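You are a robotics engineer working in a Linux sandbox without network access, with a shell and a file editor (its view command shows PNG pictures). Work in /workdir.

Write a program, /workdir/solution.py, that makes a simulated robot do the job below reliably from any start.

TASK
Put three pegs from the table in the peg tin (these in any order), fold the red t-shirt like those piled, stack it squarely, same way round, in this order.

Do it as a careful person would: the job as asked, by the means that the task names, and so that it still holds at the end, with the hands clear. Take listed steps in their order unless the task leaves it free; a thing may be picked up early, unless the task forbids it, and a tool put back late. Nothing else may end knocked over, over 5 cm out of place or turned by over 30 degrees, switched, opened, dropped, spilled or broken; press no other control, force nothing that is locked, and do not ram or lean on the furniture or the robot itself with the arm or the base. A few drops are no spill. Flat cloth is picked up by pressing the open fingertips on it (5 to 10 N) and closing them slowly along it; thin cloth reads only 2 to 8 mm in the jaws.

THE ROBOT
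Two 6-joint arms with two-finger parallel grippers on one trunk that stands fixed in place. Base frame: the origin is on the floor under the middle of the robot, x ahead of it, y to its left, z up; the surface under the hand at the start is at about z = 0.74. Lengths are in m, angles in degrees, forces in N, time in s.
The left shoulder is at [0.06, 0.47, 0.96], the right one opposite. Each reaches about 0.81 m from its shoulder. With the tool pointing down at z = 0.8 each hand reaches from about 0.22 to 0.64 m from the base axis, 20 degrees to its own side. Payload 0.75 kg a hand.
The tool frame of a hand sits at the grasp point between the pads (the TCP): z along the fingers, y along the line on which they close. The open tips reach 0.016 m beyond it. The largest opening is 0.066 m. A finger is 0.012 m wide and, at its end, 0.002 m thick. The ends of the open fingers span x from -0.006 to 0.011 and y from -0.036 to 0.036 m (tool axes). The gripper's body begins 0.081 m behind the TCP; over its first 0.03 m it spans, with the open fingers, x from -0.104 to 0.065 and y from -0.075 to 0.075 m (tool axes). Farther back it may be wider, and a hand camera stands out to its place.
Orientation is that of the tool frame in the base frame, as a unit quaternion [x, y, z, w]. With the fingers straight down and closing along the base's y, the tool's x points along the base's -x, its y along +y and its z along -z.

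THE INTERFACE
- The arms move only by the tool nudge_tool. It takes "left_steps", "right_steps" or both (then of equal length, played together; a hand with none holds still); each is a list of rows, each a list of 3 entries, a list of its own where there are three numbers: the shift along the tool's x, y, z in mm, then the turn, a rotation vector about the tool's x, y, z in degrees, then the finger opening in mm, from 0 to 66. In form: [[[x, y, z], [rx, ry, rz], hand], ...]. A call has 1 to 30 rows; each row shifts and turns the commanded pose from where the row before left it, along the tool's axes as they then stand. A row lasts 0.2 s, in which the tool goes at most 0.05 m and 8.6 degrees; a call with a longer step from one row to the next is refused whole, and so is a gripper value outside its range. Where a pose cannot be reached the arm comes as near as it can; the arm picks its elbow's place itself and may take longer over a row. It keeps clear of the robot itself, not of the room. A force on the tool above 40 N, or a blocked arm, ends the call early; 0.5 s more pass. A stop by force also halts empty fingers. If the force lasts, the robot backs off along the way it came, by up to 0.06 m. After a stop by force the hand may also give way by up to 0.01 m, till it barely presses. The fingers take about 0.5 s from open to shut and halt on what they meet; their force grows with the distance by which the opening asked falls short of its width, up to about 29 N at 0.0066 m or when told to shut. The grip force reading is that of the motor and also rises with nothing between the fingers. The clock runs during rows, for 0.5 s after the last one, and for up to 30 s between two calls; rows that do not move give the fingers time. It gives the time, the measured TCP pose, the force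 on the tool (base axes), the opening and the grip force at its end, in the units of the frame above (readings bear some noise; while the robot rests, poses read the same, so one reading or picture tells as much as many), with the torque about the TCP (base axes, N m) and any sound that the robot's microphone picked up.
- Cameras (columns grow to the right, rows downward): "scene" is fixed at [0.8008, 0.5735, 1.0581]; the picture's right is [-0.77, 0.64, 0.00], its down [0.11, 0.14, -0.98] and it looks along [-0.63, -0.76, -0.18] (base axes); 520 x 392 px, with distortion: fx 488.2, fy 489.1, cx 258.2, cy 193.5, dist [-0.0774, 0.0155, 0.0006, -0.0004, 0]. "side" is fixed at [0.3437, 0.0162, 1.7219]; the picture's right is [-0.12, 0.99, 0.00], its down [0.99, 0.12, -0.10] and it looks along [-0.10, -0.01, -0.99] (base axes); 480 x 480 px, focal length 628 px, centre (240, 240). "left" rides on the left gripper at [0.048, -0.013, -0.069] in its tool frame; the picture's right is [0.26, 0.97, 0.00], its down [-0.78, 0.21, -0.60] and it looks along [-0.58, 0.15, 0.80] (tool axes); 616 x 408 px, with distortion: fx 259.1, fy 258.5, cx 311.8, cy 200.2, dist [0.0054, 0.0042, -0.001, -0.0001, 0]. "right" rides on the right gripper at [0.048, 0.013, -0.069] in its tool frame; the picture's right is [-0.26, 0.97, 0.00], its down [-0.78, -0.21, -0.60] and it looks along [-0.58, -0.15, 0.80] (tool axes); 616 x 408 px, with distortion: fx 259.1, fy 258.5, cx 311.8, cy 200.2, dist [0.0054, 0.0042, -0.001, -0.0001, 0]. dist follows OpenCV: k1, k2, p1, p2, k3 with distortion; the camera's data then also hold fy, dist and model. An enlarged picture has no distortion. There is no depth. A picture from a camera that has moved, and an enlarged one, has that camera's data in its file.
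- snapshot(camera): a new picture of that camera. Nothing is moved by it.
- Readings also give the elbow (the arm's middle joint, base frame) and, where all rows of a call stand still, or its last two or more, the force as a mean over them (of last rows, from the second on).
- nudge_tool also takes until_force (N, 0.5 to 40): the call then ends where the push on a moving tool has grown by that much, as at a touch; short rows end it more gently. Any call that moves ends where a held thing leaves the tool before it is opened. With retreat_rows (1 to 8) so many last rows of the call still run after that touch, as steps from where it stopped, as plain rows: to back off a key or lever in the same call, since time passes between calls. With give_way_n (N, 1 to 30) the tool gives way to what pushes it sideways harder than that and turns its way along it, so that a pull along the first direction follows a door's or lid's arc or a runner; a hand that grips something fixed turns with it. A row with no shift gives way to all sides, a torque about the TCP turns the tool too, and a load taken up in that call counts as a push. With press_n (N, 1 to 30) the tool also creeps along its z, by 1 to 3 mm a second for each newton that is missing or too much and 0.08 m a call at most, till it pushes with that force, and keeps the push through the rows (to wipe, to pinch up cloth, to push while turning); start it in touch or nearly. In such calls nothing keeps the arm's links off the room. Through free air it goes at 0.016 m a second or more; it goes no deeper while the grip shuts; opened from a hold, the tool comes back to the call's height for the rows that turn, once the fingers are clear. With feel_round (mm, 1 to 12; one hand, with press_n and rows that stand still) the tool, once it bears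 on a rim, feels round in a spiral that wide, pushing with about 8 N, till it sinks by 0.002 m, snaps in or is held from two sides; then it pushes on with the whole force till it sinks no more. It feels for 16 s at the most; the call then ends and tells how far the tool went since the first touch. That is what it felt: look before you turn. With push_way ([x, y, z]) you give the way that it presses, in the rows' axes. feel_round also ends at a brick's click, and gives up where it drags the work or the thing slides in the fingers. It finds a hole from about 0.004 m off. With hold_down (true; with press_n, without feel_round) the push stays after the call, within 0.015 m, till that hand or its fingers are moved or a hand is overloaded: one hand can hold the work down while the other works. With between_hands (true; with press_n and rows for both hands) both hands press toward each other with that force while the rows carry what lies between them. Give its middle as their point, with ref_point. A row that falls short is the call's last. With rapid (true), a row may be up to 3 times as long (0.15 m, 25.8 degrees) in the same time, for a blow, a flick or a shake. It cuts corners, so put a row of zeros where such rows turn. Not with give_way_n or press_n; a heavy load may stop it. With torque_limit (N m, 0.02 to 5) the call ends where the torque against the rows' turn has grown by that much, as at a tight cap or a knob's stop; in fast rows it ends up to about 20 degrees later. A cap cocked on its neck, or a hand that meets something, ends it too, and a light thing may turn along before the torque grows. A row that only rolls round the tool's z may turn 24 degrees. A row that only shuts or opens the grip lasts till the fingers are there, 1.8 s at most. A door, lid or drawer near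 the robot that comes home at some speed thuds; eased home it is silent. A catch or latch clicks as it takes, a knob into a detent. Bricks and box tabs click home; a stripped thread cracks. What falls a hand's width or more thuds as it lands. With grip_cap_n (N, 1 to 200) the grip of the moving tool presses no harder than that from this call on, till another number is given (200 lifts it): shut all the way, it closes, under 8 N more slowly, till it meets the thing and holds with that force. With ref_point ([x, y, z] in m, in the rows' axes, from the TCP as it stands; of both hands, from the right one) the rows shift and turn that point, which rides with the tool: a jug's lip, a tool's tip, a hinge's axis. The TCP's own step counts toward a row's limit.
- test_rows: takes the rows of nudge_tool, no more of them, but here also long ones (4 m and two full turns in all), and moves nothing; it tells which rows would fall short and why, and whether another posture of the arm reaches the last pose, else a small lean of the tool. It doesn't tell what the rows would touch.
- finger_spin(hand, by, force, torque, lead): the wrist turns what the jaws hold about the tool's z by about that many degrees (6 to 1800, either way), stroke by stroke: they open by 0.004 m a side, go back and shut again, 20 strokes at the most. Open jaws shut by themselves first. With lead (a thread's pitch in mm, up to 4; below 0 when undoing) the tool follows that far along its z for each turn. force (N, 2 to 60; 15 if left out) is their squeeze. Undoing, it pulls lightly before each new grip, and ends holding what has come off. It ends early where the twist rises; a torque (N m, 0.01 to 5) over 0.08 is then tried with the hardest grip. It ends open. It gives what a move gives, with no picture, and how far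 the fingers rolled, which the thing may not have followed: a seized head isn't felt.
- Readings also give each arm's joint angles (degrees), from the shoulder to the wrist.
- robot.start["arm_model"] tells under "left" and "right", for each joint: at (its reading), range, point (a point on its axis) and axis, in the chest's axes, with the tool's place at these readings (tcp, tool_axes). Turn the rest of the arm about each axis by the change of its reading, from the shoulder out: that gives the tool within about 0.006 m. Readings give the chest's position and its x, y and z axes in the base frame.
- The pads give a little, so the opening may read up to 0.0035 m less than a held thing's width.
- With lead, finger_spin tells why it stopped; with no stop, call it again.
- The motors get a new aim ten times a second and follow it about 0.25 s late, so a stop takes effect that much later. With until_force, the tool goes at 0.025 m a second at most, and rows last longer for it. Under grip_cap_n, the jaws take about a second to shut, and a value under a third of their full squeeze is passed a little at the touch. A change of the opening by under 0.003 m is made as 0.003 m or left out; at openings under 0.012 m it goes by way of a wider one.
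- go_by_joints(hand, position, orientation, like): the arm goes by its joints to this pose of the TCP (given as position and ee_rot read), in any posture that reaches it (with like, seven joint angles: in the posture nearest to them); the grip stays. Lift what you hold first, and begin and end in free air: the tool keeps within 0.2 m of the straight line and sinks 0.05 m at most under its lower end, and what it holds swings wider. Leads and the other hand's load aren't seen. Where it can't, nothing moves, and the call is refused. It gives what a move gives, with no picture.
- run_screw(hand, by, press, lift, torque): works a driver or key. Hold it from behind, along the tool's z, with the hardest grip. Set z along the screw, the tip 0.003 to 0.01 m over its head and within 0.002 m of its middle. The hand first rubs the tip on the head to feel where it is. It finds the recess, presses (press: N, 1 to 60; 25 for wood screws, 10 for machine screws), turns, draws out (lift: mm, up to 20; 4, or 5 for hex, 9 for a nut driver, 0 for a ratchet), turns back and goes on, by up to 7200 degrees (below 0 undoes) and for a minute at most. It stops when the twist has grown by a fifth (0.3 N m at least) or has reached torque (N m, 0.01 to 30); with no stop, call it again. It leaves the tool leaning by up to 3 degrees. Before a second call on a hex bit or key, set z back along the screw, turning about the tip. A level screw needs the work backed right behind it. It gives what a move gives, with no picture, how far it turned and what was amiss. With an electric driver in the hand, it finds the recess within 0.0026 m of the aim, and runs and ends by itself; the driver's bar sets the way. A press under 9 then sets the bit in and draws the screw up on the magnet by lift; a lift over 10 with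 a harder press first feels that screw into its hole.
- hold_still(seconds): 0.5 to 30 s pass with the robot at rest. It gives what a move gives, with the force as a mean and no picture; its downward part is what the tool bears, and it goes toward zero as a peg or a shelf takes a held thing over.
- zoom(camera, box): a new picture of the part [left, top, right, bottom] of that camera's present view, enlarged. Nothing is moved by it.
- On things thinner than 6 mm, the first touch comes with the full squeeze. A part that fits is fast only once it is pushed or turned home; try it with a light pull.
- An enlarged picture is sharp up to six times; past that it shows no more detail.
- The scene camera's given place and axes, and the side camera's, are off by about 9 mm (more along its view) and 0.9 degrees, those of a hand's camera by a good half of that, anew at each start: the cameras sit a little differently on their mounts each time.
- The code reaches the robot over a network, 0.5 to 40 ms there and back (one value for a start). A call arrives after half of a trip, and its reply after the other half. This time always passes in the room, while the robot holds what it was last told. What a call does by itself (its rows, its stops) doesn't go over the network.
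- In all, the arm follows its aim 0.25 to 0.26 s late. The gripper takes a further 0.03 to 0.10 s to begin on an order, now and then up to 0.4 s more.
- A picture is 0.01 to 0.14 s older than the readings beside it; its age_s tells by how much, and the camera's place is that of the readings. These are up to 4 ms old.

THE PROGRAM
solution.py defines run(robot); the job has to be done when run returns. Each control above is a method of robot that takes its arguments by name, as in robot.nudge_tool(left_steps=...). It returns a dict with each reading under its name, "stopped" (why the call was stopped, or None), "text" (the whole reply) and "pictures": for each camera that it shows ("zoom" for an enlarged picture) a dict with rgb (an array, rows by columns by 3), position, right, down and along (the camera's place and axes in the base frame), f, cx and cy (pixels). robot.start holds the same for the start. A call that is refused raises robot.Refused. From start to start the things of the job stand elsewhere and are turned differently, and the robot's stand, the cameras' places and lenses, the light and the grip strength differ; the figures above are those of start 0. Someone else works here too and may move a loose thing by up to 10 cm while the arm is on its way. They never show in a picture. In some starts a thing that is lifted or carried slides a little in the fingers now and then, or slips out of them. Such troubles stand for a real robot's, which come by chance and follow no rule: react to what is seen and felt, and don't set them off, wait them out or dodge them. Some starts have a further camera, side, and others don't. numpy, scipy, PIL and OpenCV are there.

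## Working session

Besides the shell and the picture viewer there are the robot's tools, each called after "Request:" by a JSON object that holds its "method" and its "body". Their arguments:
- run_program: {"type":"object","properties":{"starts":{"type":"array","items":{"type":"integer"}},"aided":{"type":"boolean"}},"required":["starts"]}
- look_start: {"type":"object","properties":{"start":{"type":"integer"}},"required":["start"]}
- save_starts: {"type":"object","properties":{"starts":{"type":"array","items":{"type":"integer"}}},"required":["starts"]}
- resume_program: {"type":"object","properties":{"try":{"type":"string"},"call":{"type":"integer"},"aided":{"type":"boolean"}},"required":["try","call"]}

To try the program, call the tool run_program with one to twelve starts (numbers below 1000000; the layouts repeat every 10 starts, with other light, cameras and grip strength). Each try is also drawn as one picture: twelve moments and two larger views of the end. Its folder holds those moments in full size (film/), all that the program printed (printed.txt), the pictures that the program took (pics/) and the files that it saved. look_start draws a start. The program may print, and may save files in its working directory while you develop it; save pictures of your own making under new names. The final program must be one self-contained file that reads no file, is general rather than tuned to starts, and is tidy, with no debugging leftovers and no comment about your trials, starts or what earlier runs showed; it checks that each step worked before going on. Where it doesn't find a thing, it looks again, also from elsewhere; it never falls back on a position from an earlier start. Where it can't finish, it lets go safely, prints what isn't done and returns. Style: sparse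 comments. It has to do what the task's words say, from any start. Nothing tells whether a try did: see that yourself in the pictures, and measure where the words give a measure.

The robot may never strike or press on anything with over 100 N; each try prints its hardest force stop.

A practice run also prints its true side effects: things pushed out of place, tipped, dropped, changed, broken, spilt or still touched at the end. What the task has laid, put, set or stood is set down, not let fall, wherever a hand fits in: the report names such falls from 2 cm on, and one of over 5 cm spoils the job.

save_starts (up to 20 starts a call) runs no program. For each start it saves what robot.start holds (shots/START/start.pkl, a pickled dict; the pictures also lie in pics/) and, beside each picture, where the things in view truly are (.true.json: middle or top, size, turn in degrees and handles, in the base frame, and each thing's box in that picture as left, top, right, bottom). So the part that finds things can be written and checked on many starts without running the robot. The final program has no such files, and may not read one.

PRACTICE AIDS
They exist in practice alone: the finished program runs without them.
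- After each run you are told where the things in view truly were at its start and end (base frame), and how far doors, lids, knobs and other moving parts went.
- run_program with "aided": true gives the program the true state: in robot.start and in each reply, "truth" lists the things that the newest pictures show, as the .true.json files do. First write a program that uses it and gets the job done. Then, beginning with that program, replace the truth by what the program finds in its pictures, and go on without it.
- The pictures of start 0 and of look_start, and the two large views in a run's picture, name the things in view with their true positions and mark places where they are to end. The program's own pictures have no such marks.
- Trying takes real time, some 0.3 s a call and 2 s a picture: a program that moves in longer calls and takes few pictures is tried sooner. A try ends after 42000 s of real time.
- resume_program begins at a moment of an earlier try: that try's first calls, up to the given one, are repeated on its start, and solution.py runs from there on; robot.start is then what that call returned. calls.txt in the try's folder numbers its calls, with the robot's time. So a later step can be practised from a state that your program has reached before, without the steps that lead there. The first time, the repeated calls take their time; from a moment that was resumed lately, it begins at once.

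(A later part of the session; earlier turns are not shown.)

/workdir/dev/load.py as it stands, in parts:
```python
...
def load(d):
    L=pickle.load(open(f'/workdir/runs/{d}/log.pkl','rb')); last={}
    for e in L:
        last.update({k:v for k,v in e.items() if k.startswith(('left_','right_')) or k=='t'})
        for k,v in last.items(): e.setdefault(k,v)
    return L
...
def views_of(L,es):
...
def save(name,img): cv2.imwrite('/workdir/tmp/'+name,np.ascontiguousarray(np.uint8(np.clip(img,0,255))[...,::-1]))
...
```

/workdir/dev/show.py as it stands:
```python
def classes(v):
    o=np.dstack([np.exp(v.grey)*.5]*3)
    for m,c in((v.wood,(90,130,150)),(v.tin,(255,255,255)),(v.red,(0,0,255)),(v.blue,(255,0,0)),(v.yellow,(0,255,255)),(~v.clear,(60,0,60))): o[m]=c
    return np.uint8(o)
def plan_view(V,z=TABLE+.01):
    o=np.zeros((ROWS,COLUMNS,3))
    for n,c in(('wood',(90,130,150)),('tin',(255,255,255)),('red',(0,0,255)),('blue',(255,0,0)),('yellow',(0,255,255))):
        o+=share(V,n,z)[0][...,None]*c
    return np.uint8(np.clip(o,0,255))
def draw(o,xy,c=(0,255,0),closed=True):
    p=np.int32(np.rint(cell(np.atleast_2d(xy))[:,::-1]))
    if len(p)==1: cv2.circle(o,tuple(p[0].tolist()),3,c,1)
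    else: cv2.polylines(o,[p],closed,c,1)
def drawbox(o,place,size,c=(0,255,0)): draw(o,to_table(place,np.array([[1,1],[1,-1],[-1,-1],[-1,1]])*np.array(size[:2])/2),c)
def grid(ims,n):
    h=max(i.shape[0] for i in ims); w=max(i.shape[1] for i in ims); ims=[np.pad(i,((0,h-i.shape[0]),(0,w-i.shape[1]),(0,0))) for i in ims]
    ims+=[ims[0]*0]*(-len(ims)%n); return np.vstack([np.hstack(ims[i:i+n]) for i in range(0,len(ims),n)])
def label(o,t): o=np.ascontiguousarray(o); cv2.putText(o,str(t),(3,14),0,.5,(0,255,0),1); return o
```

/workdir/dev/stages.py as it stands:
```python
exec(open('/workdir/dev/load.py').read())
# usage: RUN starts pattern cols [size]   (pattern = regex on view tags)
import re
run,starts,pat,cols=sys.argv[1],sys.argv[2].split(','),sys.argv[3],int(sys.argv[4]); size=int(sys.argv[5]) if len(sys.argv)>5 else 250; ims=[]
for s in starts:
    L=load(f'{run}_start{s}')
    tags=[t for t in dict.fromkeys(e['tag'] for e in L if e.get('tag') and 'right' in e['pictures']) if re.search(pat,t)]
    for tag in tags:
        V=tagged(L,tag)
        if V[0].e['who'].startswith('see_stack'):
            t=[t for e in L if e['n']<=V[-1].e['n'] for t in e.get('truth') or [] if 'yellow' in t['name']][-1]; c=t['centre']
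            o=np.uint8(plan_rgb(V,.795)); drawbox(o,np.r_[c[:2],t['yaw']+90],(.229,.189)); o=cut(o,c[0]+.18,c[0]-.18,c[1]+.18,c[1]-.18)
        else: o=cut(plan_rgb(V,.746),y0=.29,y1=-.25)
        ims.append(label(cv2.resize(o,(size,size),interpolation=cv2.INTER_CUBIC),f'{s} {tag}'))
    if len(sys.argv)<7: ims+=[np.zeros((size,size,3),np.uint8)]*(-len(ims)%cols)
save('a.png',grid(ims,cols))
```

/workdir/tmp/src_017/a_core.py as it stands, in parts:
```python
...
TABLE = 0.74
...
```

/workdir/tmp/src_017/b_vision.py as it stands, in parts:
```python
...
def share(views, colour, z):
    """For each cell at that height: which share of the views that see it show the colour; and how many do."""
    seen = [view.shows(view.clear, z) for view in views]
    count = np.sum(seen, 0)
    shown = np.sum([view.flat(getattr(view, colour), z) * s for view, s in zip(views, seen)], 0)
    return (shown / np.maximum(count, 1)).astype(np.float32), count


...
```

View /workdir/tmp/a.png

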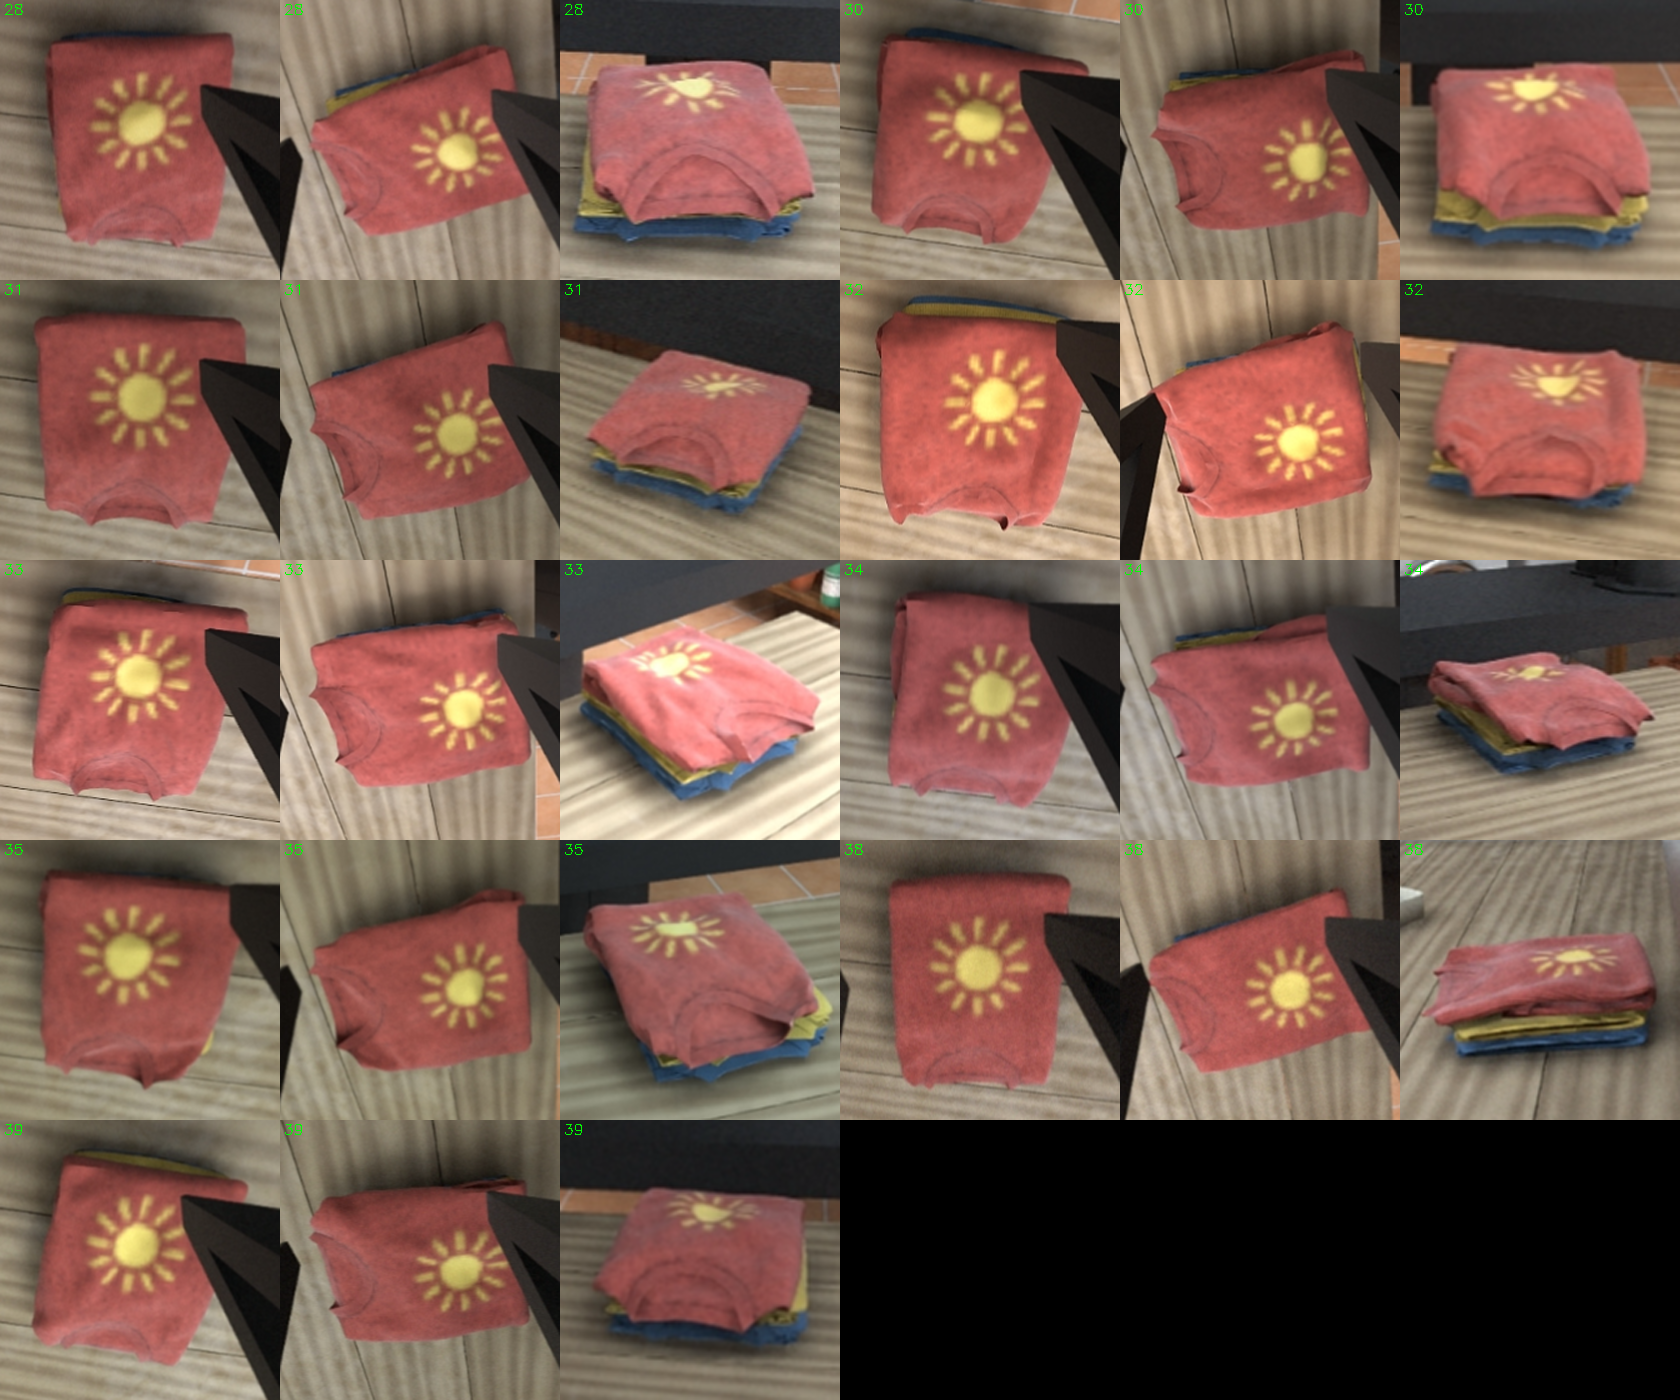

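```bash
cd /workdir; grep -v "^     l " runs/017_start36/log.txt | grep -v "look_from\|seek_\|survey" | cut -c1-190 | grep -n "" | sed -n 1,140p | grep -v "^[0-9]*:     r.*1\.0[0-9]*\]" | head -120
```

```text
1:VARIANT 36 {PATH:((0.225 0.09) (0.132 0.125) (0.055 0.12) (0.025 0.078) (0.008 0.035)), LAY:(0.05 0.02), TAKE_FOLD:(0.022 0.012 0 0.014), TAUT:0.005, UP_HEM:0.025, SHOULDER:0.13}
8:pile [0.464, -0.547, 10.788] 0.224 0.187 0.778 tin [0.617, -0.09, 93.717] pegs [0.331, -0.363, 18.18] [0.397, -0.243, 111.042] [0.323, -0.238, 58.093]
10:#23 pick_peg<stow_pegs<work<<module> rows 12 t 37.7 real 176  
11:     r [0.397, -0.243, 0.81] [111.0, -5.0, 14.0] e [2.0, 4.0, 6.0] F [0.4, 1.1, 1.6] w 66.0
12:#25 pick_peg<stow_pegs<work<<module> rows 2 t 38.8 real 181  
13:     r [0.396, -0.24, 0.795] [112.0, -5.0, 14.0] e [4.0, 2.0, 6.0] F [1.2, 0.5, 2.8] w 66.0
14:#27 pick_peg<stow_pegs<work<<module> rows 5 t 40.6 real 188  
15:     r [0.391, -0.24, 0.741] [112.0, -5.0, 14.0] e [5.0, -0.0, 5.0] F [1.3, -0.3, 2.3] w 35.7
16:#28 pick_peg<stow_pegs<work<<module> rows 8 t 43.2 real 197  
17:     r [0.391, -0.24, 0.781] [112.0, -5.0, 14.0] e [-2.0, -2.0, -7.0] F [0.8, -0.3, -3.3] w 14.6
18:#29 place_peg<stow_pegs<work<<module> rows 7 t 45.4 real 205  
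19:     r [0.487, -0.188, 0.828] [79.0, 4.0, 13.0] e [-2.0, -4.0, -13.0] F [-0.2, -1.0, -3.7] w 14.6
20:#31 place_peg<stow_pegs<work<<module> rows 8 t 47.7 real 215  
22:#32 place_peg<stow_pegs<work<<module> rows 5 t 49.4 real 224  
24:#33 place_peg<stow_pegs<work<<module> rows 6 t 51.4 real 228  
25:     r [0.617, -0.111, 0.85] [34.0, 18.0, 12.0] e [-2.0, -6.0, -22.0] F [0.0, -0.5, -2.8] w 23.5
26:#35 pick_peg<stow_pegs<work<<module> rows 9 t 54.0 real 236  
30:#43 peg_grip<pick_peg<stow_pegs<work right hand would fall short: row 3 (row 3: the arm can't take that pose from this posture; short by 0.052 m and 0.0 degrees; another posture of the ar
31:#45 pick_peg<stow_pegs<work<<module> rows 9 t 62.0 real 265  
32:     r [0.33, -0.363, 0.81] [18.0, 14.0, 5.0] e [1.0, 5.0, 5.0] F [0.8, 2.1, 1.6] w 65.6
33:#47 pick_peg<stow_pegs<work<<module> rows 2 t 63.1 real 270  
34:     r [0.335, -0.362, 0.795] [19.0, 14.0, 5.0] e [-0.0, 3.0, 3.0] F [-1.1, -0.2, 2.4] w 65.6
35:#49 pick_peg<stow_pegs<work<<module> rows 5 t 64.9 real 278  
36:     r [0.335, -0.365, 0.744] [19.0, 14.0, 5.0] e [4.0, 4.0, 5.0] F [1.5, 0.3, 2.2] w 35.7
37:#50 pick_peg<stow_pegs<work<<module> rows 7 t 67.5 real 287  
39:#51 place_peg<stow_pegs<work<<module> rows 8 t 69.9 real 295  
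40:     r [0.497, -0.197, 0.834] [36.0, 17.0, 14.0] e [-2.0, -5.0, -13.0] F [-0.1, -0.1, -4.2] w 13.9
41:#53 place_peg<stow_pegs<work<<module> rows 5 t 71.5 real 302  
43:#54 place_peg<stow_pegs<work<<module> rows 4 t 72.9 real 307  
45:#55 place_peg<stow_pegs<work<<module> rows 6 t 74.8 real 312  
47:#57 pick_peg<stow_pegs<work<<module> rows 9 t 77.5 real 321  
51:#66 pick_peg<stow_pegs<work<<module> rows 10 t 85.3 real 349  
55:#75 pick_peg<stow_pegs<work<<module> rows 10 t 93.0 real 375  
65:#102 pick_peg<stow_pegs<work<<module> rows 9 t 116.3 real 467  
75:#129 pick_peg<stow_pegs<work<<module> rows 9 t 139.7 real 567  
85:#156 pick_peg<stow_pegs<work<<module> rows 9 t 163.4 real 667  
95:#183 pick_peg<stow_pegs<work<<module> rows 9 t 187.1 real 768  
105:#210 pick_peg<stow_pegs<work<<module> rows 9 t 210.8 real 872  
115:#237 pick_peg<stow_pegs<work<<module> rows 9 t 234.6 real 977  
119:#245 <module><_run_code<_run_module_as_main rows 3 t 241.1 real 1005  
121:   PEEK end {centre:(0.356 0.101 0.773), top_z:0.843, own_corners:((0.311 0.018 0.742) (0.274 0.191 0.745) (0.345 0.169 0.741) (0.361 0.08 0.741)), lies_open:0.18, neck:(0.368 0.168 0.742)}
```

```bash
cd /workdir && sed -n 26,66p runs/017_start36/log.txt | cut -c1-260; echo; grep -v "^     l " runs/017_start37/log.txt | cut -c1-230 | sed -n 8,130p | grep -v "seek_\|\[0\.[0-9]*, -0\.[0-9]*, 1\.0"
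```

```text
     r [0.397, -0.243, 0.81] [111.0, -5.0, 14.0] e [2.0, 4.0, 6.0] F [0.4, 1.1, 1.6] w 66.0
#25 pick_peg<stow_pegs<work<<module> rows 2 t 38.8 real 181  
     r [0.396, -0.24, 0.795] [112.0, -5.0, 14.0] e [4.0, 2.0, 6.0] F [1.2, 0.5, 2.8] w 66.0
#27 pick_peg<stow_pegs<work<<module> rows 5 t 40.6 real 188  
     r [0.391, -0.24, 0.741] [112.0, -5.0, 14.0] e [5.0, -0.0, 5.0] F [1.3, -0.3, 2.3] w 35.7
#28 pick_peg<stow_pegs<work<<module> rows 8 t 43.2 real 197  
     r [0.391, -0.24, 0.781] [112.0, -5.0, 14.0] e [-2.0, -2.0, -7.0] F [0.8, -0.3, -3.3] w 14.6
#29 place_peg<stow_pegs<work<<module> rows 7 t 45.4 real 205  
     l [0.427, 0.209, 1.04] [-58.0, -0.0, -0.0] e [-1.0, 2.0, 1.0] F [-2.6, 1.6, -1.3] w 66.0 
     r [0.487, -0.188, 0.828] [79.0, 4.0, 13.0] e [-2.0, -4.0, -13.0] F [-0.2, -1.0, -3.7] w 14.6
#31 place_peg<stow_pegs<work<<module> rows 8 t 47.7 real 215  
     r [0.618, -0.115, 0.806] [34.0, 17.0, 11.0] e [1.0, -5.0, 0.0] F [-8.9, -5.8, 2.1] w 14.6
#32 place_peg<stow_pegs<work<<module> rows 5 t 49.4 real 224  
     r [0.617, -0.111, 0.756] [34.0, 17.0, 11.0] e [1.0, -5.0, -3.0] F [-10.9, -7.7, 2.1] w 14.6
#33 place_peg<stow_pegs<work<<module> rows 6 t 51.4 real 228  
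     r [0.617, -0.111, 0.85] [34.0, 18.0, 12.0] e [-2.0, -6.0, -22.0] F [0.0, -0.5, -2.8] w 23.5
#35 pick_peg<stow_pegs<work<<module> rows 9 t 54.0 real 236  
     l [0.427, 0.209, 1.04] [-58.0, -0.0, -0.0] e [-1.0, 2.0, 1.0] F [-2.4, 3.0, -0.6] w 66.0 
     r [0.323, -0.238, 0.81] [58.0, 13.0, 21.0] e [4.0, 1.0, 4.0] F [1.7, 0.2, 3.0] w 65.6
#37 seek_tin<seek_pegs<stow_pegs<work rows 7 t 56.2 real 245  
     l [0.427, 0.209, 1.04] [-58.0, -0.0, -0.0] e [-1.0, 2.0, 1.0] F [-2.3, 0.8, 0.0] w 66.0 
     r [0.459, -0.198, 1.02] [34.0, -2.0, -1.0] e [-2.0, 1.0, -3.0] F [-7.7, -4.5, -3.2] w 65.6
#40 seek_pegs<stow_pegs<work<<module> rows 8 t 58.7 real 254  
     l [0.27, 0.11, 1.07] [0.0, -8.0, -0.0] e [2.0, 2.0, -5.0] F [-0.2, 1.6, -3.7] w 66.0 
     r [0.27, -0.23, 1.07] [-0.0, -8.0, 0.0] e [5.0, 1.0, -3.0] F [5.3, 4.0, 2.1] w 65.6
#43 peg_grip<pick_peg<stow_pegs<work right hand would fall short: row 3 (row 3: the arm can't take that pose from this posture; short by 0.052 m and 0.0 degrees; another posture of the ar
#45 pick_peg<stow_pegs<work<<module> rows 9 t 62.0 real 265  
     l [0.426, 0.209, 1.04] [-58.0, -0.0, -0.0] e [-3.0, -1.0, 2.0] F [-6.5, 3.9, -3.5] w 66.0 
     r [0.33, -0.363, 0.81] [18.0, 14.0, 5.0] e [1.0, 5.0, 5.0] F [0.8, 2.1, 1.6] w 65.6
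#47 pick_peg<stow_pegs<work<<module> rows 2 t 63.1 real 270  
     r [0.335, -0.362, 0.795] [19.0, 14.0, 5.0] e [-0.0, 3.0, 3.0] F [-1.1, -0.2, 2.4] w 65.6
#49 pick_peg<stow_pegs<work<<module> rows 5 t 64.9 real 278  
     r [0.335, -0.365, 0.744] [19.0, 14.0, 5.0] e [4.0, 4.0, 5.0] F [1.5, 0.3, 2.2] w 35.7
#50 pick_peg<stow_pegs<work<<module> rows 7 t 67.5 real 287  
     r [0.335, -0.365, 0.784] [19.0, 14.0, 5.0] e [-2.0, 2.0, -1.0] F [1.0, 1.0, -3.6] w 13.9
#51 place_peg<stow_pegs<work<<module> rows 8 t 69.9 real 295  
     l [0.426, 0.209, 1.04] [-58.0, -0.0, -0.0] e [-2.0, -1.0, 2.0] F [-5.5, 3.7, -2.0] w 66.0 
     r [0.497, -0.197, 0.834] [36.0, 17.0, 14.0] e [-2.0, -5.0, -13.0] F [-0.1, -0.1, -4.2] w 13.9
#53 place_peg<stow_pegs<work<<module> rows 5 t 71.5 real 302  
     r [0.615, -0.075, 0.812] [49.0, 19.0, 21.0] e [1.0, -4.0, -5.0] F [-10.7, -7.4, 1.0] w 13.9
#54 place_peg<stow_pegs<work<<module> rows 4 t 72.9 real 307  

#10 survey<work<<module><_run_code rows 8 t 7.4 real 31  
#13 survey<work<<module><_run_code rows 14 t 10.9 real 44  
#16 survey<work<<module><_run_code rows 9 t 13.3 real 54  
pile [0.363, -0.385, 11.984] 0.219 0.183 0.782 tin [0.429, -0.157, 158.834] pegs [0.288, -0.197, 14.516] [0.214, -0.213, 101.084] [0.238, -0.089, 82.813]
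#23 pick_peg<stow_pegs<work<<module> rows 6 t 34.4 real 163  
     r [0.288, -0.197, 0.81] [15.0, 0.0, -0.0] e [4.0, 2.0, 5.0] F [1.1, 0.9, 2.1] w 65.9
#25 pick_peg<stow_pegs<work<<module> rows 2 t 35.5 real 167  
     r [0.289, -0.197, 0.795] [14.0, 0.0, -0.0] e [3.0, 0.0, 3.0] F [0.0, -0.2, 2.8] w 65.9
#27 pick_peg<stow_pegs<work<<module> rows 5 t 37.2 real 173  
     r [0.286, -0.197, 0.742] [14.0, 0.0, -0.0] e [5.0, 1.0, 6.0] F [-0.2, 0.7, 2.3] w 35.9
#28 pick_peg<stow_pegs<work<<module> rows 8 t 39.8 real 181  
     r [0.286, -0.197, 0.782] [14.0, 0.0, -0.0] e [1.0, -4.0, -4.0] F [2.0, 1.4, -4.7] w 14.7
#29 place_peg<stow_pegs<work<<module> rows 2 t 40.8 real 186  
     r [0.286, -0.197, 0.825] [14.0, 0.0, -0.0] e [-2.0, -4.0, -5.0] F [0.1, 0.5, -3.9] w 14.7
#31 place_peg<stow_pegs<work<<module> rows 8 t 43.0 real 196  
     r [0.441, -0.146, 0.803] [-36.0, 0.0, -0.0] e [-1.0, -1.0, 6.0] F [-2.6, -3.2, 1.9] w 14.7
#32 place_peg<stow_pegs<work<<module> rows 5 t 44.5 real 201  
     r [0.443, -0.145, 0.748] [-36.0, 0.0, -0.0] e [1.0, 0.0, 4.0] F [-2.3, -2.4, 1.7] w 14.7
#33 place_peg<stow_pegs<work<<module> rows 7 t 46.6 real 207  
     r [0.443, -0.145, 0.85] [-36.0, 0.0, -0.0] e [-5.0, -4.0, -17.0] F [-0.3, 1.0, -2.8] w 23.7
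#35 pick_peg<stow_pegs<work<<module> rows 17 t 50.6 real 218  
     r [0.238, -0.089, 0.81] [83.0, -17.0, -0.0] e [5.0, 1.0, 1.0] F [1.1, 0.1, 1.8] w 63.6
#37 pick_peg<stow_pegs<work<<module> rows 2 t 51.8 real 222  
     r [0.238, -0.09, 0.795] [81.0, -17.0, -0.0] e [4.0, 1.0, 2.0] F [0.8, 0.2, 3.2] w 63.6
#39 pick_peg<stow_pegs<work<<module> rows 5 t 53.4 real 228  
     r [0.234, -0.091, 0.747] [81.0, -17.0, -0.0] e [7.0, 0.0, 2.0] F [0.3, -1.1, 1.6] w 36.1
#40 pick_peg<stow_pegs<work<<module> rows 8 t 56.4 real 239  
     r [0.234, -0.091, 0.787] [81.0, -17.0, -0.0] e [3.0, -2.0, -7.0] F [2.5, 5.0, -3.6] w 14.7
#41 place_peg<stow_pegs<work<<module> rows 5 t 58.0 real 246  
     r [0.281, -0.112, 0.827] [50.0, -13.0, -0.0] e [-1.0, -5.0, -13.0] F [-0.3, 0.2, -2.8] w 14.7
#43 place_peg<stow_pegs<work<<module> rows 13 t 61.2 real 258  
     r [0.415, -0.17, 0.805] [-36.0, 0.0, -0.0] e [0.0, 0.0, 4.0] F [-2.4, -2.2, 1.4] w 14.7
#44 place_peg<stow_pegs<work<<module> rows 5 t 62.7 real 263  
     r [0.415, -0.17, 0.752] [-36.0, 0.0, -0.0] e [3.0, 2.0, 6.0] F [0.5, 0.7, 2.4] w 14.7
#45 place_peg<stow_pegs<work<<module> rows 7 t 64.8 real 270  
     r [0.415, -0.17, 0.85] [-36.0, 0.0, -0.0] e [-3.0, -3.0, -10.0] F [0.5, 0.5, -3.7] w 23.5
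#47 pick_peg<stow_pegs<work<<module> rows 20 t 69.5 real 283  
     r [0.214, -0.213, 0.81] [101.0, -32.0, -0.0] e [6.0, 0.0, 3.0] F [1.3, -0.1, 1.7] w 65.5
#49 pick_peg<stow_pegs<work<<module> rows 2 t 70.6 real 287  
     r [0.214, -0.213, 0.795] [101.0, -32.0, -0.0] e [6.0, -0.0, 3.0] F [0.3, 1.5, 2.3] w 65.5
#51 pick_peg<stow_pegs<work<<module> rows 5 t 72.2 real 293  
     r [0.208, -0.213, 0.75] [102.0, -32.0, -0.0] e [6.0, 1.0, 3.0] F [0.3, -0.6, 1.7] w 35.7
#52 pick_peg<stow_pegs<work<<module> rows 8 t 74.7 real 301  
     r [0.208, -0.213, 0.79] [102.0, -32.0, -0.0] e [3.0, -1.0, -4.0] F [2.6, 1.5, -4.0] w 2.9
#53 pick_peg<stow_pegs<work<<module> rows 2 t 75.6 real 305  
     r [0.208, -0.213, 0.754] [102.0, -32.0, -0.0] e [4.0, -1.0, 3.0] F [-0.2, -0.8, 3.4] w 2.9
#54 pick_peg<stow_pegs<work<<module> rows 1 t 76.5 real 308  
     r [0.208, -0.213, 0.754] [102.0, -32.0, -0.0] e [4.0, 0.0, 2.0] F [-0.8, 0.3, 2.1] w 35.9
#61 peg_grip<pick_peg<stow_pegs<work right hand would fall short: row 5 (row 5: the arm would meet the robot's body; short by 0.074 m and 0.0 degrees; no clear posture reaches the last po
#62 peg_grip<pick_peg<stow_pegs<work right hand would fall short: row 5 (row 5: the arm would meet the robot's body; short by 0.074 m and 0.0 degrees; no clear posture reaches the last po
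#63 peg_grip<pick_peg<stow_pegs<work right hand would fall short: row 5 (row 5: the arm would meet the robot's body; short by 0.074 m and 0.0 degrees; no clear posture reaches the last po
#64 peg_grip<pick_peg<stow_pegs<work right hand would fall short: row 5 (row 5: the arm would meet the robot's body; short by 0.074 m and 0.0 degrees; no clear posture reaches the last po
#71 peg_grip<pick_peg<stow_pegs<work right hand would fall short: row 5 (row 5: the arm would meet the robot's body; short by 0.074 m and 0.0 degrees; no clear posture reaches the last po
#72 peg_grip<pick_peg<stow_pegs<work right hand would fall short: row 5 (row 5: the arm would meet the robot's body; short by 0.074 m and 0.0 degrees; no clear posture reaches the last po
#73 peg_grip<pick_peg<stow_pegs<work right hand would fall short: row 5 (row 5: the arm would meet the robot's body; short by 0.074 m and 0.0 degrees; no clear posture reaches the last po
#74 peg_grip<pick_peg<stow_pegs<work right hand would fall short: row 5 (row 5: the arm would meet the robot's body; short by 0.074 m and 0.0 degrees; no clear posture reaches the last po
#81 peg_grip<pick_peg<stow_pegs<work right hand would fall short: row 5 (row 5: the arm would meet the robot's body; short by 0.074 m and 0.0 degrees; no clear posture reaches the last po
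#82 peg_grip<pick_peg<stow_pegs<work right hand would fall short: row 5 (row 5: the arm would meet the robot's body; short by 0.074 m and 0.0 degrees; no clear posture reaches the last po
#83 peg_grip<pick_peg<stow_pegs<work right hand would fall short: row 5 (row 5: the arm would meet the robot's body; short by 0.074 m and 0.0 degrees; no clear posture reaches the last po
#84 peg_grip<pick_peg<stow_pegs<work right hand would fall short: row 5 (row 5: the arm would meet the robot's body; short by 0.074 m and 0.0 degrees; no clear posture reaches the last po
#109 peg_grip<pick_peg<stow_pegs<work right hand would fall short: row 5 (row 5: the arm would meet the robot's body; short by 0.075 m and 0.0 degrees; no clear posture reaches the last po
#110 peg_grip<pick_peg<stow_pegs<work right hand would fall short: row 5 (row 5: the arm would meet the robot's body; short by 0.075 m and 0.0 degrees; no clear posture reaches the last po
#111 peg_grip<pick_peg<stow_pegs<work right hand would fall short: row 5 (row 5: the arm would meet the robot's body; short by 0.075 m and 0.0 degrees; no clear posture reaches the last po
#112 peg_grip<pick_peg<stow_pegs<work right hand would fall short: row 5 (row 5: the arm would meet the robot's body; short by 0.075 m and 0.0 degrees; no clear posture reaches the last po
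#137 peg_grip<pick_peg<stow_pegs<work right hand would fall short: row 5 (row 5: the arm would meet the robot's body; short by 0.075 m and 0.0 degrees; no clear posture reaches the last po
#138 peg_grip<pick_peg<stow_pegs<work right hand would fall short: row 5 (row 5: the arm would meet the robot's body; short by 0.075 m and 0.0 degrees; no clear posture reaches the last po
#139 peg_grip<pick_peg<stow_pegs<work right hand would fall short: row 5 (row 5: the arm would meet the robot's body; short by 0.075 m and 0.0 degrees; no clear posture reaches the last po
#140 peg_grip<pick_peg<stow_pegs<work right hand would fall short: row 5 (row 5: the arm would meet the robot's body; short by 0.075 m and 0.0 degrees; no clear posture reaches the last po
```

```bash
cd /workdir && cat > tmp/v3.py <<'E'
exec(open('/workdir/dev/load.py').read())
ims=[]
for s,ns in (('36',(24,36,46,58,67)),('37',(24,36,48,50))):
    L=load(f'017_start{s}')
    for n in ns:
        e=[e for e in L if e['n']==n][0]
        V=views_of(L,[e]); v=V[0]
        blue,_=share(V,'blue',TABLE+.0112)
        T=[t for t in e.get('truth') or [] if t['name']=='peg']
        print(s,n,e['who'],[(t['centre'],t['yaw']) for t in T],(blue>.5).sum())
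        im=v.rgb.copy(); im2=im.copy(); im2[v.blue]=(0,255,0); im2[~v.clear]//=3; im2[~v.clear,0]+=80
        ims+=[label(cv2.resize(im,(400,265)),f'{s} {n}'),cv2.resize(im2,(400,265))]
save('a.png',grid(ims,4))
E
python tmp/v3.py
```

```text
36 24 pick_peg<stow_pegs<work<<module> [([0.325, -0.361, 0.748], -162.0), ([0.327, -0.242, 0.748], 58.0), ([0.392, -0.249, 0.748], -69.0)] 738
36 36 pick_peg<stow_pegs<work<<module> [([0.611, -0.119, 0.752], -148.0), ([0.327, -0.242, 0.748], 58.0), ([0.325, -0.361, 0.748], -162.0)] 157
36 46 pick_peg<stow_pegs<work<<module> [([0.611, -0.119, 0.752], -148.0), ([0.327, -0.242, 0.748], 58.0), ([0.325, -0.361, 0.748], -162.0)] 927
36 58 pick_peg<stow_pegs<work<<module> [([0.611, -0.119, 0.752], -148.0), ([0.599, -0.078, 0.747], -136.0), ([0.327, -0.242, 0.748], 58.0)] 149
36 67 pick_peg<stow_pegs<work<<module> [([0.611, -0.119, 0.752], -148.0), ([0.599, -0.078, 0.747], -136.0), ([0.327, -0.242, 0.748], 58.0)] 147
37 24 pick_peg<stow_pegs<work<<module> [([0.293, -0.2, 0.748], 14.0), ([0.236, -0.09, 0.748], -97.0), ([0.222, -0.21, 0.748], 102.0)] 614
37 36 pick_peg<stow_pegs<work<<module> [([0.439, -0.144, 0.752], -36.0), ([0.236, -0.09, 0.748], -97.0), ([0.222, -0.21, 0.748], 102.0)] 273
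37 48 pick_peg<stow_pegs<work<<module> [([0.439, -0.144, 0.752], -36.0), ([0.419, -0.159, 0.752], 149.0), ([0.222, -0.21, 0.748], 102.0)] 371
37 50 pick_peg<stow_pegs<work<<module> [([0.439, -0.144, 0.752], -36.0), ([0.419, -0.159, 0.752], 149.0), ([0.222, -0.21, 0.748], 102.0)] 387
```

View /workdir/tmp/a.png

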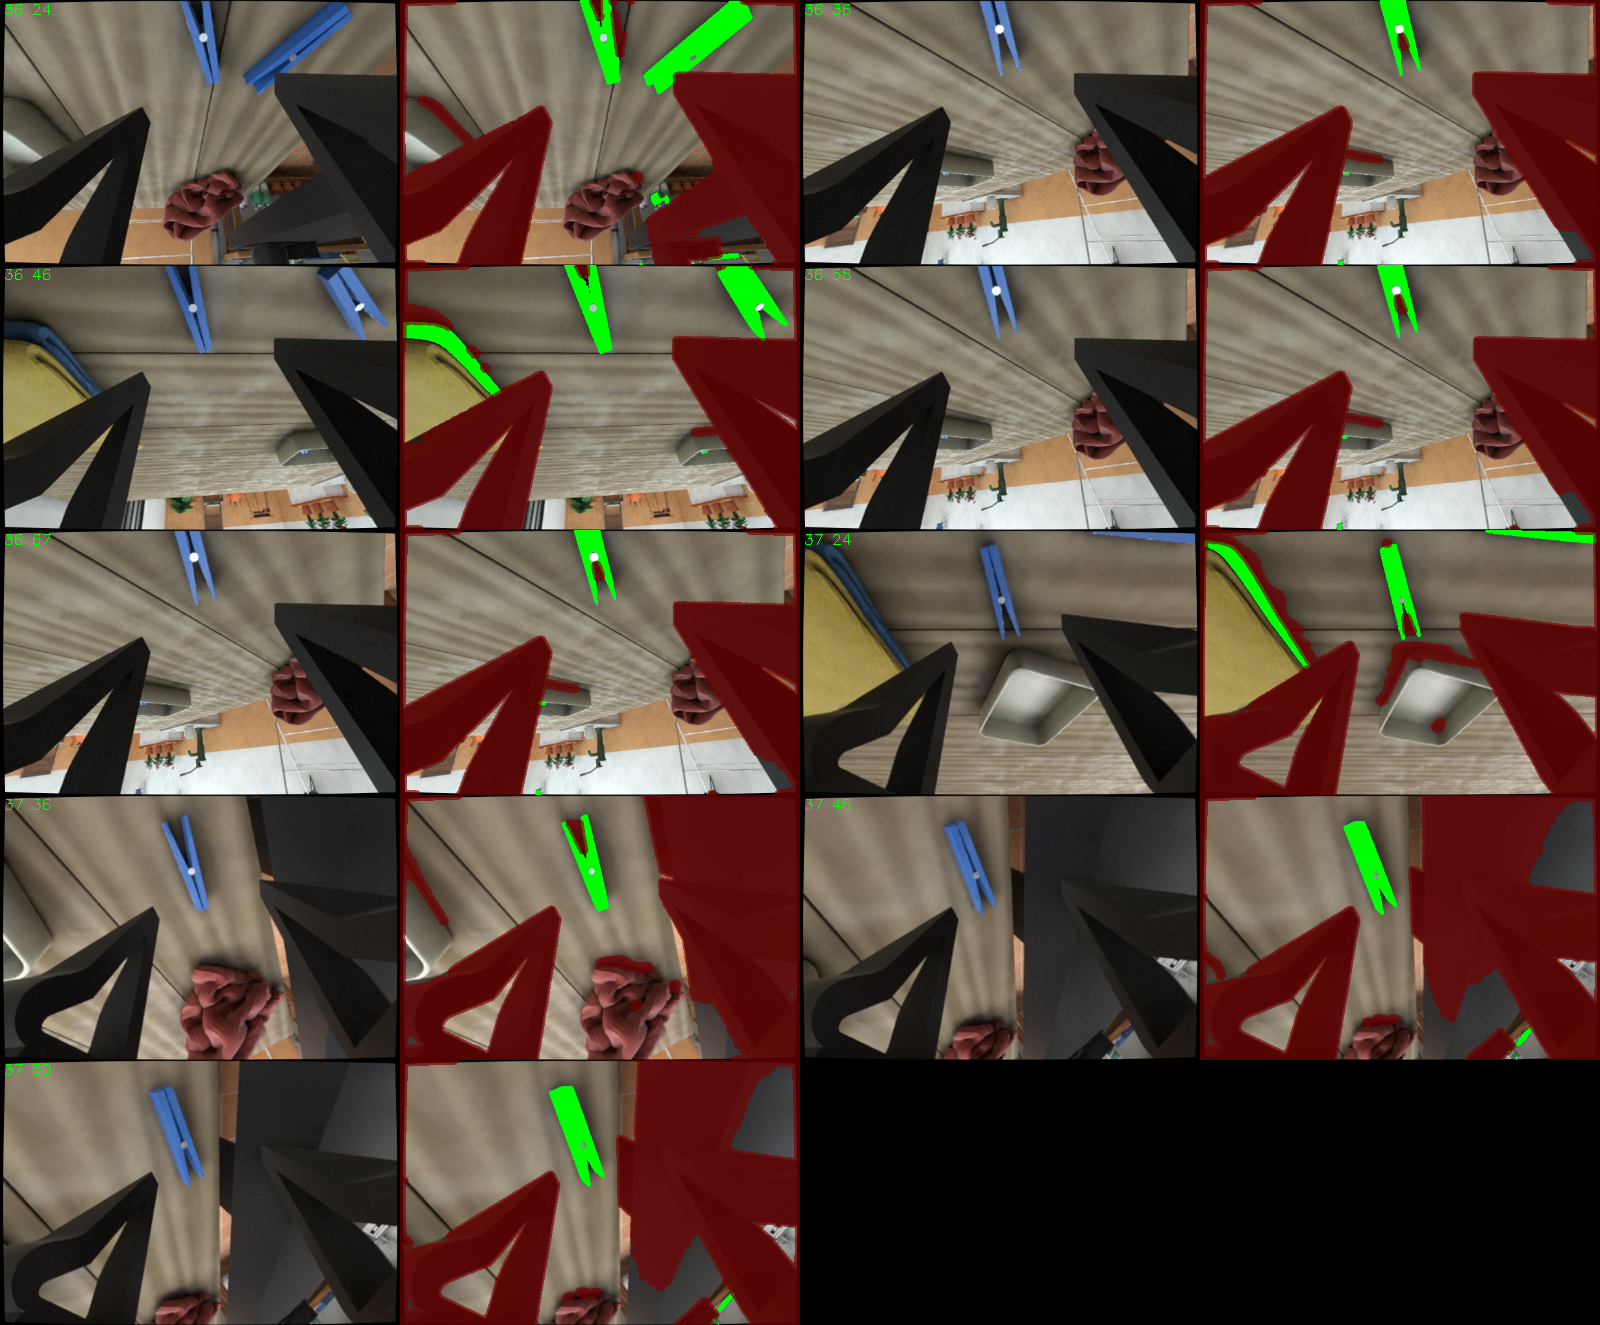

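```bash
cd /workdir && grep -E "SEE|LOCATE|TAKE|FAILED|PEEK [0-9]+\.[a-z_]* " runs/017_start29/log.txt | cut -c1-330; for s in 28 30 31 32 33 34 35 38 39; do echo $s $(grep "^SEE" runs/017_start$s/log.txt | awk '{print $2}' | tr '\n' ' '); done; python dev/stages.py 017 29,30,34 'spread|heap' 7 250
```

```text
VARIANT 29 {PATH:((0.225 0.05) (0.123 0.085) (0.037 0.08) (0.016 0.056) (0.008 0.035)), TAKE_SHOULDERS:(0.055 0.02 30 0.011), LAY:(0.04 0.02)}
SEE 1.spread  place None pile [0.391, -0.385, 15.267]
   PEEK 1.spread {centre:(0.348 0.241 0.773), top_z:0.843, own_corners:((0.323 0.15 0.742) (0.247 0.31 0.745) (0.322 0.305 0.741) (0.357 0.222 0.741)), lies_open:0.18, neck:(0.344 0.308 0.742)}
LOCATE [0.367, 0.326, 80.435] misfit 0.773 sleeves -0.077 up False
SEE 2.open_heap  place [0.367, 0.326, 80.435] pile [0.391, -0.385, 15.267]
   PEEK 2.open_heap {centre:(0.348 0.241 0.773), top_z:0.843, own_corners:((0.323 0.15 0.742) (0.247 0.31 0.745) (0.322 0.305 0.741) (0.357 0.222 0.741)), lies_open:0.18, neck:(0.344 0.308 0.742)}
TAKE <lambda><open_heap<spread<work ({left:([0.244, 0.31] [0.805, -0.594]), right:([0.338, 0.132] [-0.076, 0.997])} 0.025 0.045 40 {left:27.838, right:27.838} 0.06) -> {left:[0.261, 0.299, 0.74, 37.838, 0.0, 0.0], right:[0.338, 0.156, 0.744, 57.838, 15.969, 25.396]}
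SEE 3.open_heap  place [0.367, 0.326, 80.435] pile [0.391, -0.385, 15.267]
   PEEK 3.open_heap {centre:(0.4 0.088 0.765), top_z:0.83, own_corners:((0.519 -0.037 0.741) (0.272 -0.021 0.745) (0.318 0.14 0.741) (0.407 0.098 0.741)), lies_open:0.29, neck:(0.33 0.152 0.742)}
TAKE <lambda><open_heap<spread<work ({left:([0.506, -0.051] [-0.574, 0.819]), right:([0.273, -0.023] [0.574, 0.819])} 0.022 0.036 40 {left:-115, right:-35}) -> {left:[0.496, -0.033, 0.744, -95.0, 3.624, -27.42], right:[0.284, -0.008, 0.74, -35.0, 0.0, 0.0]}
SEE 4.spread  place [0.367, 0.326, 80.435] pile [0.391, -0.385, 15.267]
   PEEK 4.spread {centre:(0.47 0.028 0.745), top_z:0.769, own_corners:((0.651 0.149 0.743) (0.647 -0.137 0.75) (0.381 -0.148 0.741) (0.381 0.22 0.741)), lies_open:0.86, neck:(0.27 0.042 0.742)}
LOCATE [0.262, 0.043, 177.451] misfit 0.053 sleeves 0.044 up False
TAKE <lambda><spread_by_shoulders<spread<work ({left:([0.318, 0.181] [0.924, -0.383]), right:([0.294, -0.098] [0.954, 0.3])} 0.018 0.032 40) -> {left:[0.332, 0.175, 0.74, -112.549, 0.0, 0.0], right:[0.308, -0.094, 0.74, 107.451, 0.0, 0.0]}
#159 lay<spread_by_shoulders<spread<work rows 22 t 207.8 real 1824 FAILED stopped in row 19 (right hand): the held thing left the tool; the commanded pose is now the measured one 
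SEE 5.spread  place [0.262, 0.043, 177.451] pile [0.391, -0.385, 15.267]
   PEEK 5.spread {centre:(0.507 0.132 0.758), top_z:0.789, own_corners:((0.632 0.055 0.748) (0.602 0.198 0.741) (0.575 0.124 0.748) (0.361 0.178 0.741)), lies_open:0.38, neck:(0.378 0.108 0.742)}
LOCATE [0.508, 0.035, -66.94] misfit 0.67 sleeves 0.009 up False
SEE 6.open_heap  place [0.508, 0.035, -66.94] pile [0.391, -0.385, 15.267]
   PEEK 6.open_heap {centre:(0.507 0.132 0.758), top_z:0.789, own_corners:((0.632 0.055 0.748) (0.602 0.198 0.741) (0.575 0.124 0.748) (0.361 0.178 0.741)), lies_open:0.38, neck:(0.378 0.108 0.742)}
TAKE <lambda><open_heap<spread<work ({left:([0.678, 0.248] [-0.818, -0.575]), right:([0.544, 0.048] [-0.137, 0.991])} 0.025 0.045 40 {left:-33.822, right:-33.822} 0.06) -> {left:[0.66, 0.237, 0.743, -33.822, 14.954, -10.019], right:[0.541, 0.068, 0.745, 6.178, 38.528, 34.346]}
SEE 7.spread  place [0.508, 0.035, -66.94] pile [0.391, -0.385, 15.267]
   PEEK 7.spread {centre:(0.568 -0.078 0.753), top_z:0.78, own_corners:((0.667 -0.055 0.741) (0.575 0.066 0.749) (0.585 -0.129 0.743) (0.37 -0.034 0.744)), lies_open:0.49, neck:(0.497 -0.237 0.742)}
LOCATE [0.69, -0.092, -26.45] misfit 0.559 sleeves 0.026 up False
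SEE 8.open_heap  place [0.69, -0.092, -26.45] pile [0.391, -0.385, 15.267]
   PEEK 8.open_heap {centre:(0.568 -0.078 0.753), top_z:0.78, own_corners:((0.667 -0.055 0.741) (0.575 0.066 0.749) (0.585 -0.129 0.743) (0.37 -0.034 0.744)), lies_open:0.49, neck:(0.497 -0.237 0.742)}
TAKE <lambda><open_heap<spread<work ({left:([0.64, 0.142] [-0.317, -0.948]), right:([0.666, -0.142] [-0.856, 0.518])} 0.025 0.045 40 {left:5.231, right:5.231} 0.06) -> None
SEE 9.spread  place [0.69, -0.092, -26.45] pile [0.391, -0.385, 15.267]
   PEEK 9.spread {centre:(0.573 -0.081 0.753), top_z:0.781, own_corners:((0.671 -0.061 0.741) (0.584 0.061 0.748) (0.583 -0.129 0.743) (0.373 -0.041 0.744)), lies_open:0.48, neck:(0.509 -0.239 0.742)}
LOCATE [0.691, -0.093, -7.585] misfit 0.482 sleeves 0.023 up False
SEE 10.open_heap  place [0.691, -0.093, -7.585] pile [0.391, -0.385, 15.267]
   PEEK 10.open_heap {centre:(0.573 -0.081 0.753), top_z:0.781, own_corners:((0.671 -0.061 0.741) (0.584 0.061 0.748) (0.583 -0.129 0.743) (0.373 -0.041 0.744)), lies_open:0.48, neck:(0.509 -0.239 0.742)}
TAKE <lambda><open_heap<spread<work ({left:([0.446, -0.034] [0.93, -0.367]), right:([0.552, -0.252] [0.11, 0.994])} 0.025 0.045 40 {left:25.931, right:25.931} 0.06) -> {left:[0.469, -0.043, 0.744, -14.069, 26.19, -6.564], right:[0.556, -0.231, 0.74, 25.931, 0.0, 0.0]}
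SEE 11.spread  place [0.691, -0.093, -7.585] pile [0.391, -0.385, 15.267]
   PEEK 11.spread {centre:(0.544 0.03 0.75), top_z:0.772, own_corners:((0.449 0.148 0.742) (0.32 0.06 0.751) (0.482 -0.139 0.75) (0.559 0.15 0.765)), lies_open:0.6, neck:(0.606 -0.105 0.754)}
LOCATE [0.503, 0.199, 90.282] misfit 0.314 sleeves 0.006 up False
SEE 12.open_heap  place [0.503, 0.199, 90.282] pile [0.391, -0.385, 15.267]
   PEEK 12.open_heap {centre:(0.544 0.03 0.75), top_z:0.772, own_corners:((0.449 0.148 0.742) (0.32 0.06 0.751) (0.482 -0.139 0.75) (0.559 0.15 0.765)), lies_open:0.6, neck:(0.606 -0.105 0.754)}
TAKE <lambda><open_heap<spread<work ({left:([0.388, 0.16] [0.756, -0.655]), right:([0.496, -0.154] [0.189, 0.982])} 0.025 0.045 40 {left:18.981, right:18.981} 0.06) -> {left:[0.406, 0.147, 0.74, 18.981, 0.0, 0.0], right:[0.502, -0.133, 0.74, 18.981, 0.0, 0.0]}
SEE 13.spread  place [0.503, 0.199, 90.282] pile [0.391, -0.385, 15.267]
   PEEK 13.spread {centre:(0.511 -0.008 0.752), top_z:0.782, own_corners:((0.507 0.117 0.756) (0.526 0.133 0.757) (0.625 -0.154 0.753) (0.335 0.041 0.741)), lies_open:0.55, neck:(0.481 -0.167 0.76)}
LOCATE [0.401, -0.115, -141.951] misfit 0.386 sleeves 0.022 up False
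SEE 14.open_heap  place [0.401, -0.115, -141.951] pile [0.391, -0.385, 15.267]
   PEEK 14.open_heap {centre:(0.511 -0.008 0.752), top_z:0.782, own_corners:((0.507 0.117 0.756) (0.526 0.133 0.757) (0.625 -0.154 0.753) (0.335 0.041 0.741)), lies_open:0.55, neck:(0.481 -0.167 0.76)}
TAKE <lambda><open_heap<spread<work ({left:([0.66, 0.17] [-0.627, -0.779]), right:([0.39, 0.128] [0.713, -0.701])} 0.025 0.045 40 {left:-81.158, right:-81.158} 0.06) -> {left:[0.648, 0.153, 0.744, -61.158, 14.472, -26.279], right:[0.404, 0.111, 0.744, -101.158, 5.225, 26.49]}
SEE 15.spread  place [0.401, -0.115, -141.951] pile [0.391, -0.385, 15.267]
   PEEK 15.spread {centre:(0.472 -0.003 0.756), top_z:0.789, own_corners:((0.621 -0.006 0.744) (0.637 -0.015 0.744) (0.401 -0.015 0.757) (0.315 -0.028 0.764)), lies_open:0.55, neck:(0.402 -0.059 0.741)}
LOCATE [0.444, -0.143, -99.831] misfit 0.46 sleeves 0.009 up False
SEE 16.open_heap  place [0.444, -0.143, -99.831] pile [0.391, -0.385, 15.267]
   PEEK 16.open_heap {centre:(0.472 -0.003 0.756), top_z:0.789, own_corners:((0.621 -0.006 0.744) (0.637 -0.015 0.744) (0.401 -0.015 0.757) (0.315 -0.028 0.764)), lies_open:0.55, neck:(0.402 -0.059 0.741)}
TAKE <lambda><open_heap<spread<work ({left:([0.654, 0.156] [-0.616, -0.788]), right:([0.386, 0.104] [0.805, -0.593])} 0.025 0.045 40 {left:-79.019, right:-79.019} 0.06) -> {left:[0.641, 0.129, 0.744, -59.019, 15.442, -25.72], right:[0.403, 0.089, 0.743, -89.019, -0.411, 23.996]}
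SEE 17.spread  place [0.444, -0.143, -99.831] pile [0.391, -0.385, 15.267]
   PEEK 17.spread {centre:(0.599 -0.06 0.756), top_z:0.798, own_corners:((0.581 0.097 0.743) (0.577 0.118 0.742) (0.479 -0.14 0.741) (0.661 -0.124 0.741)), lies_open:0.4, neck:(0.573 -0.143 0.746)}
LOCATE [0.48, 0.016, 172.563] misfit 0.543 sleeves -0.02 up False
SEE 18.open_heap  place [0.48, 0.016, 172.563] pile [0.391, -0.385, 15.267]
   PEEK 18.open_heap {centre:(0.599 -0.06 0.756), top_z:0.798, own_corners:((0.581 0.097 0.743) (0.577 0.118 0.742) (0.479 -0.14 0.741) (0.661 -0.124 0.741)), lies_open:0.4, neck:(0.573 -0.143 0.746)}
TAKE <lambda><open_heap<spread<work ({left:([0.63, 0.164] [-0.179, -0.984]), right:([0.486, -0.152] [0.656, 0.755])} 0.025 0.045 40 {left:-24.499, right:-24.499} 0.06) -> None
28 1.spread 2.open_heap 3.open_heap 4.spread 5.spread 6.fold_side 7.fold_side 8.fold_side 9.fold_side 10.see_packet 11.work
30 1.spread 2.open_heap 3.open_heap 4.spread 5.spread 6.spread 7.fold_side 8.fold_side 9.fold_side 10.fold_side 11.see_packet 12.work
31 1.spread 2.open_heap 3.open_heap 4.spread 5.spread 6.fold_side 7.fold_side 8.fold_side 9.fold_side 10.see_packet 11.work
32 1.spread 2.open_heap 3.open_heap 4.spread 5.spread 6.fold_side 7.fold_side 8.fold_side 9.fold_side 10.see_packet 11.work
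33 1.spread 2.open_heap 3.open_heap 4.spread 5.spread 6.fold_side 7.fold_side 8.fold_side 9.fold_side 10.see_packet 11.work
34 1.spread 2.open_heap 3.open_heap 4.spread 5.spread 6.spread 7.spread 8.fold_side 9.fold_side 10.fold_side 11.fold_side 12.see_packet 13.work
35 1.spread 2.open_heap 3.open_heap 4.spread 5.spread 6.fold_side 7.fold_side 8.fold_side 9.fold_side 10.see_packet 11.work
38 1.spread 2.open_heap 3.open_heap 4.spread 5.spread 6.fold_side 7.fold_side 8.fold_side 9.fold_side 10.see_packet 11.work
39 1.spread 2.open_heap 3.open_heap 4.spread 5.spread 6.fold_side 7.fold_side 8.fold_side 9.fold_side 10.see_packet 11.work
```

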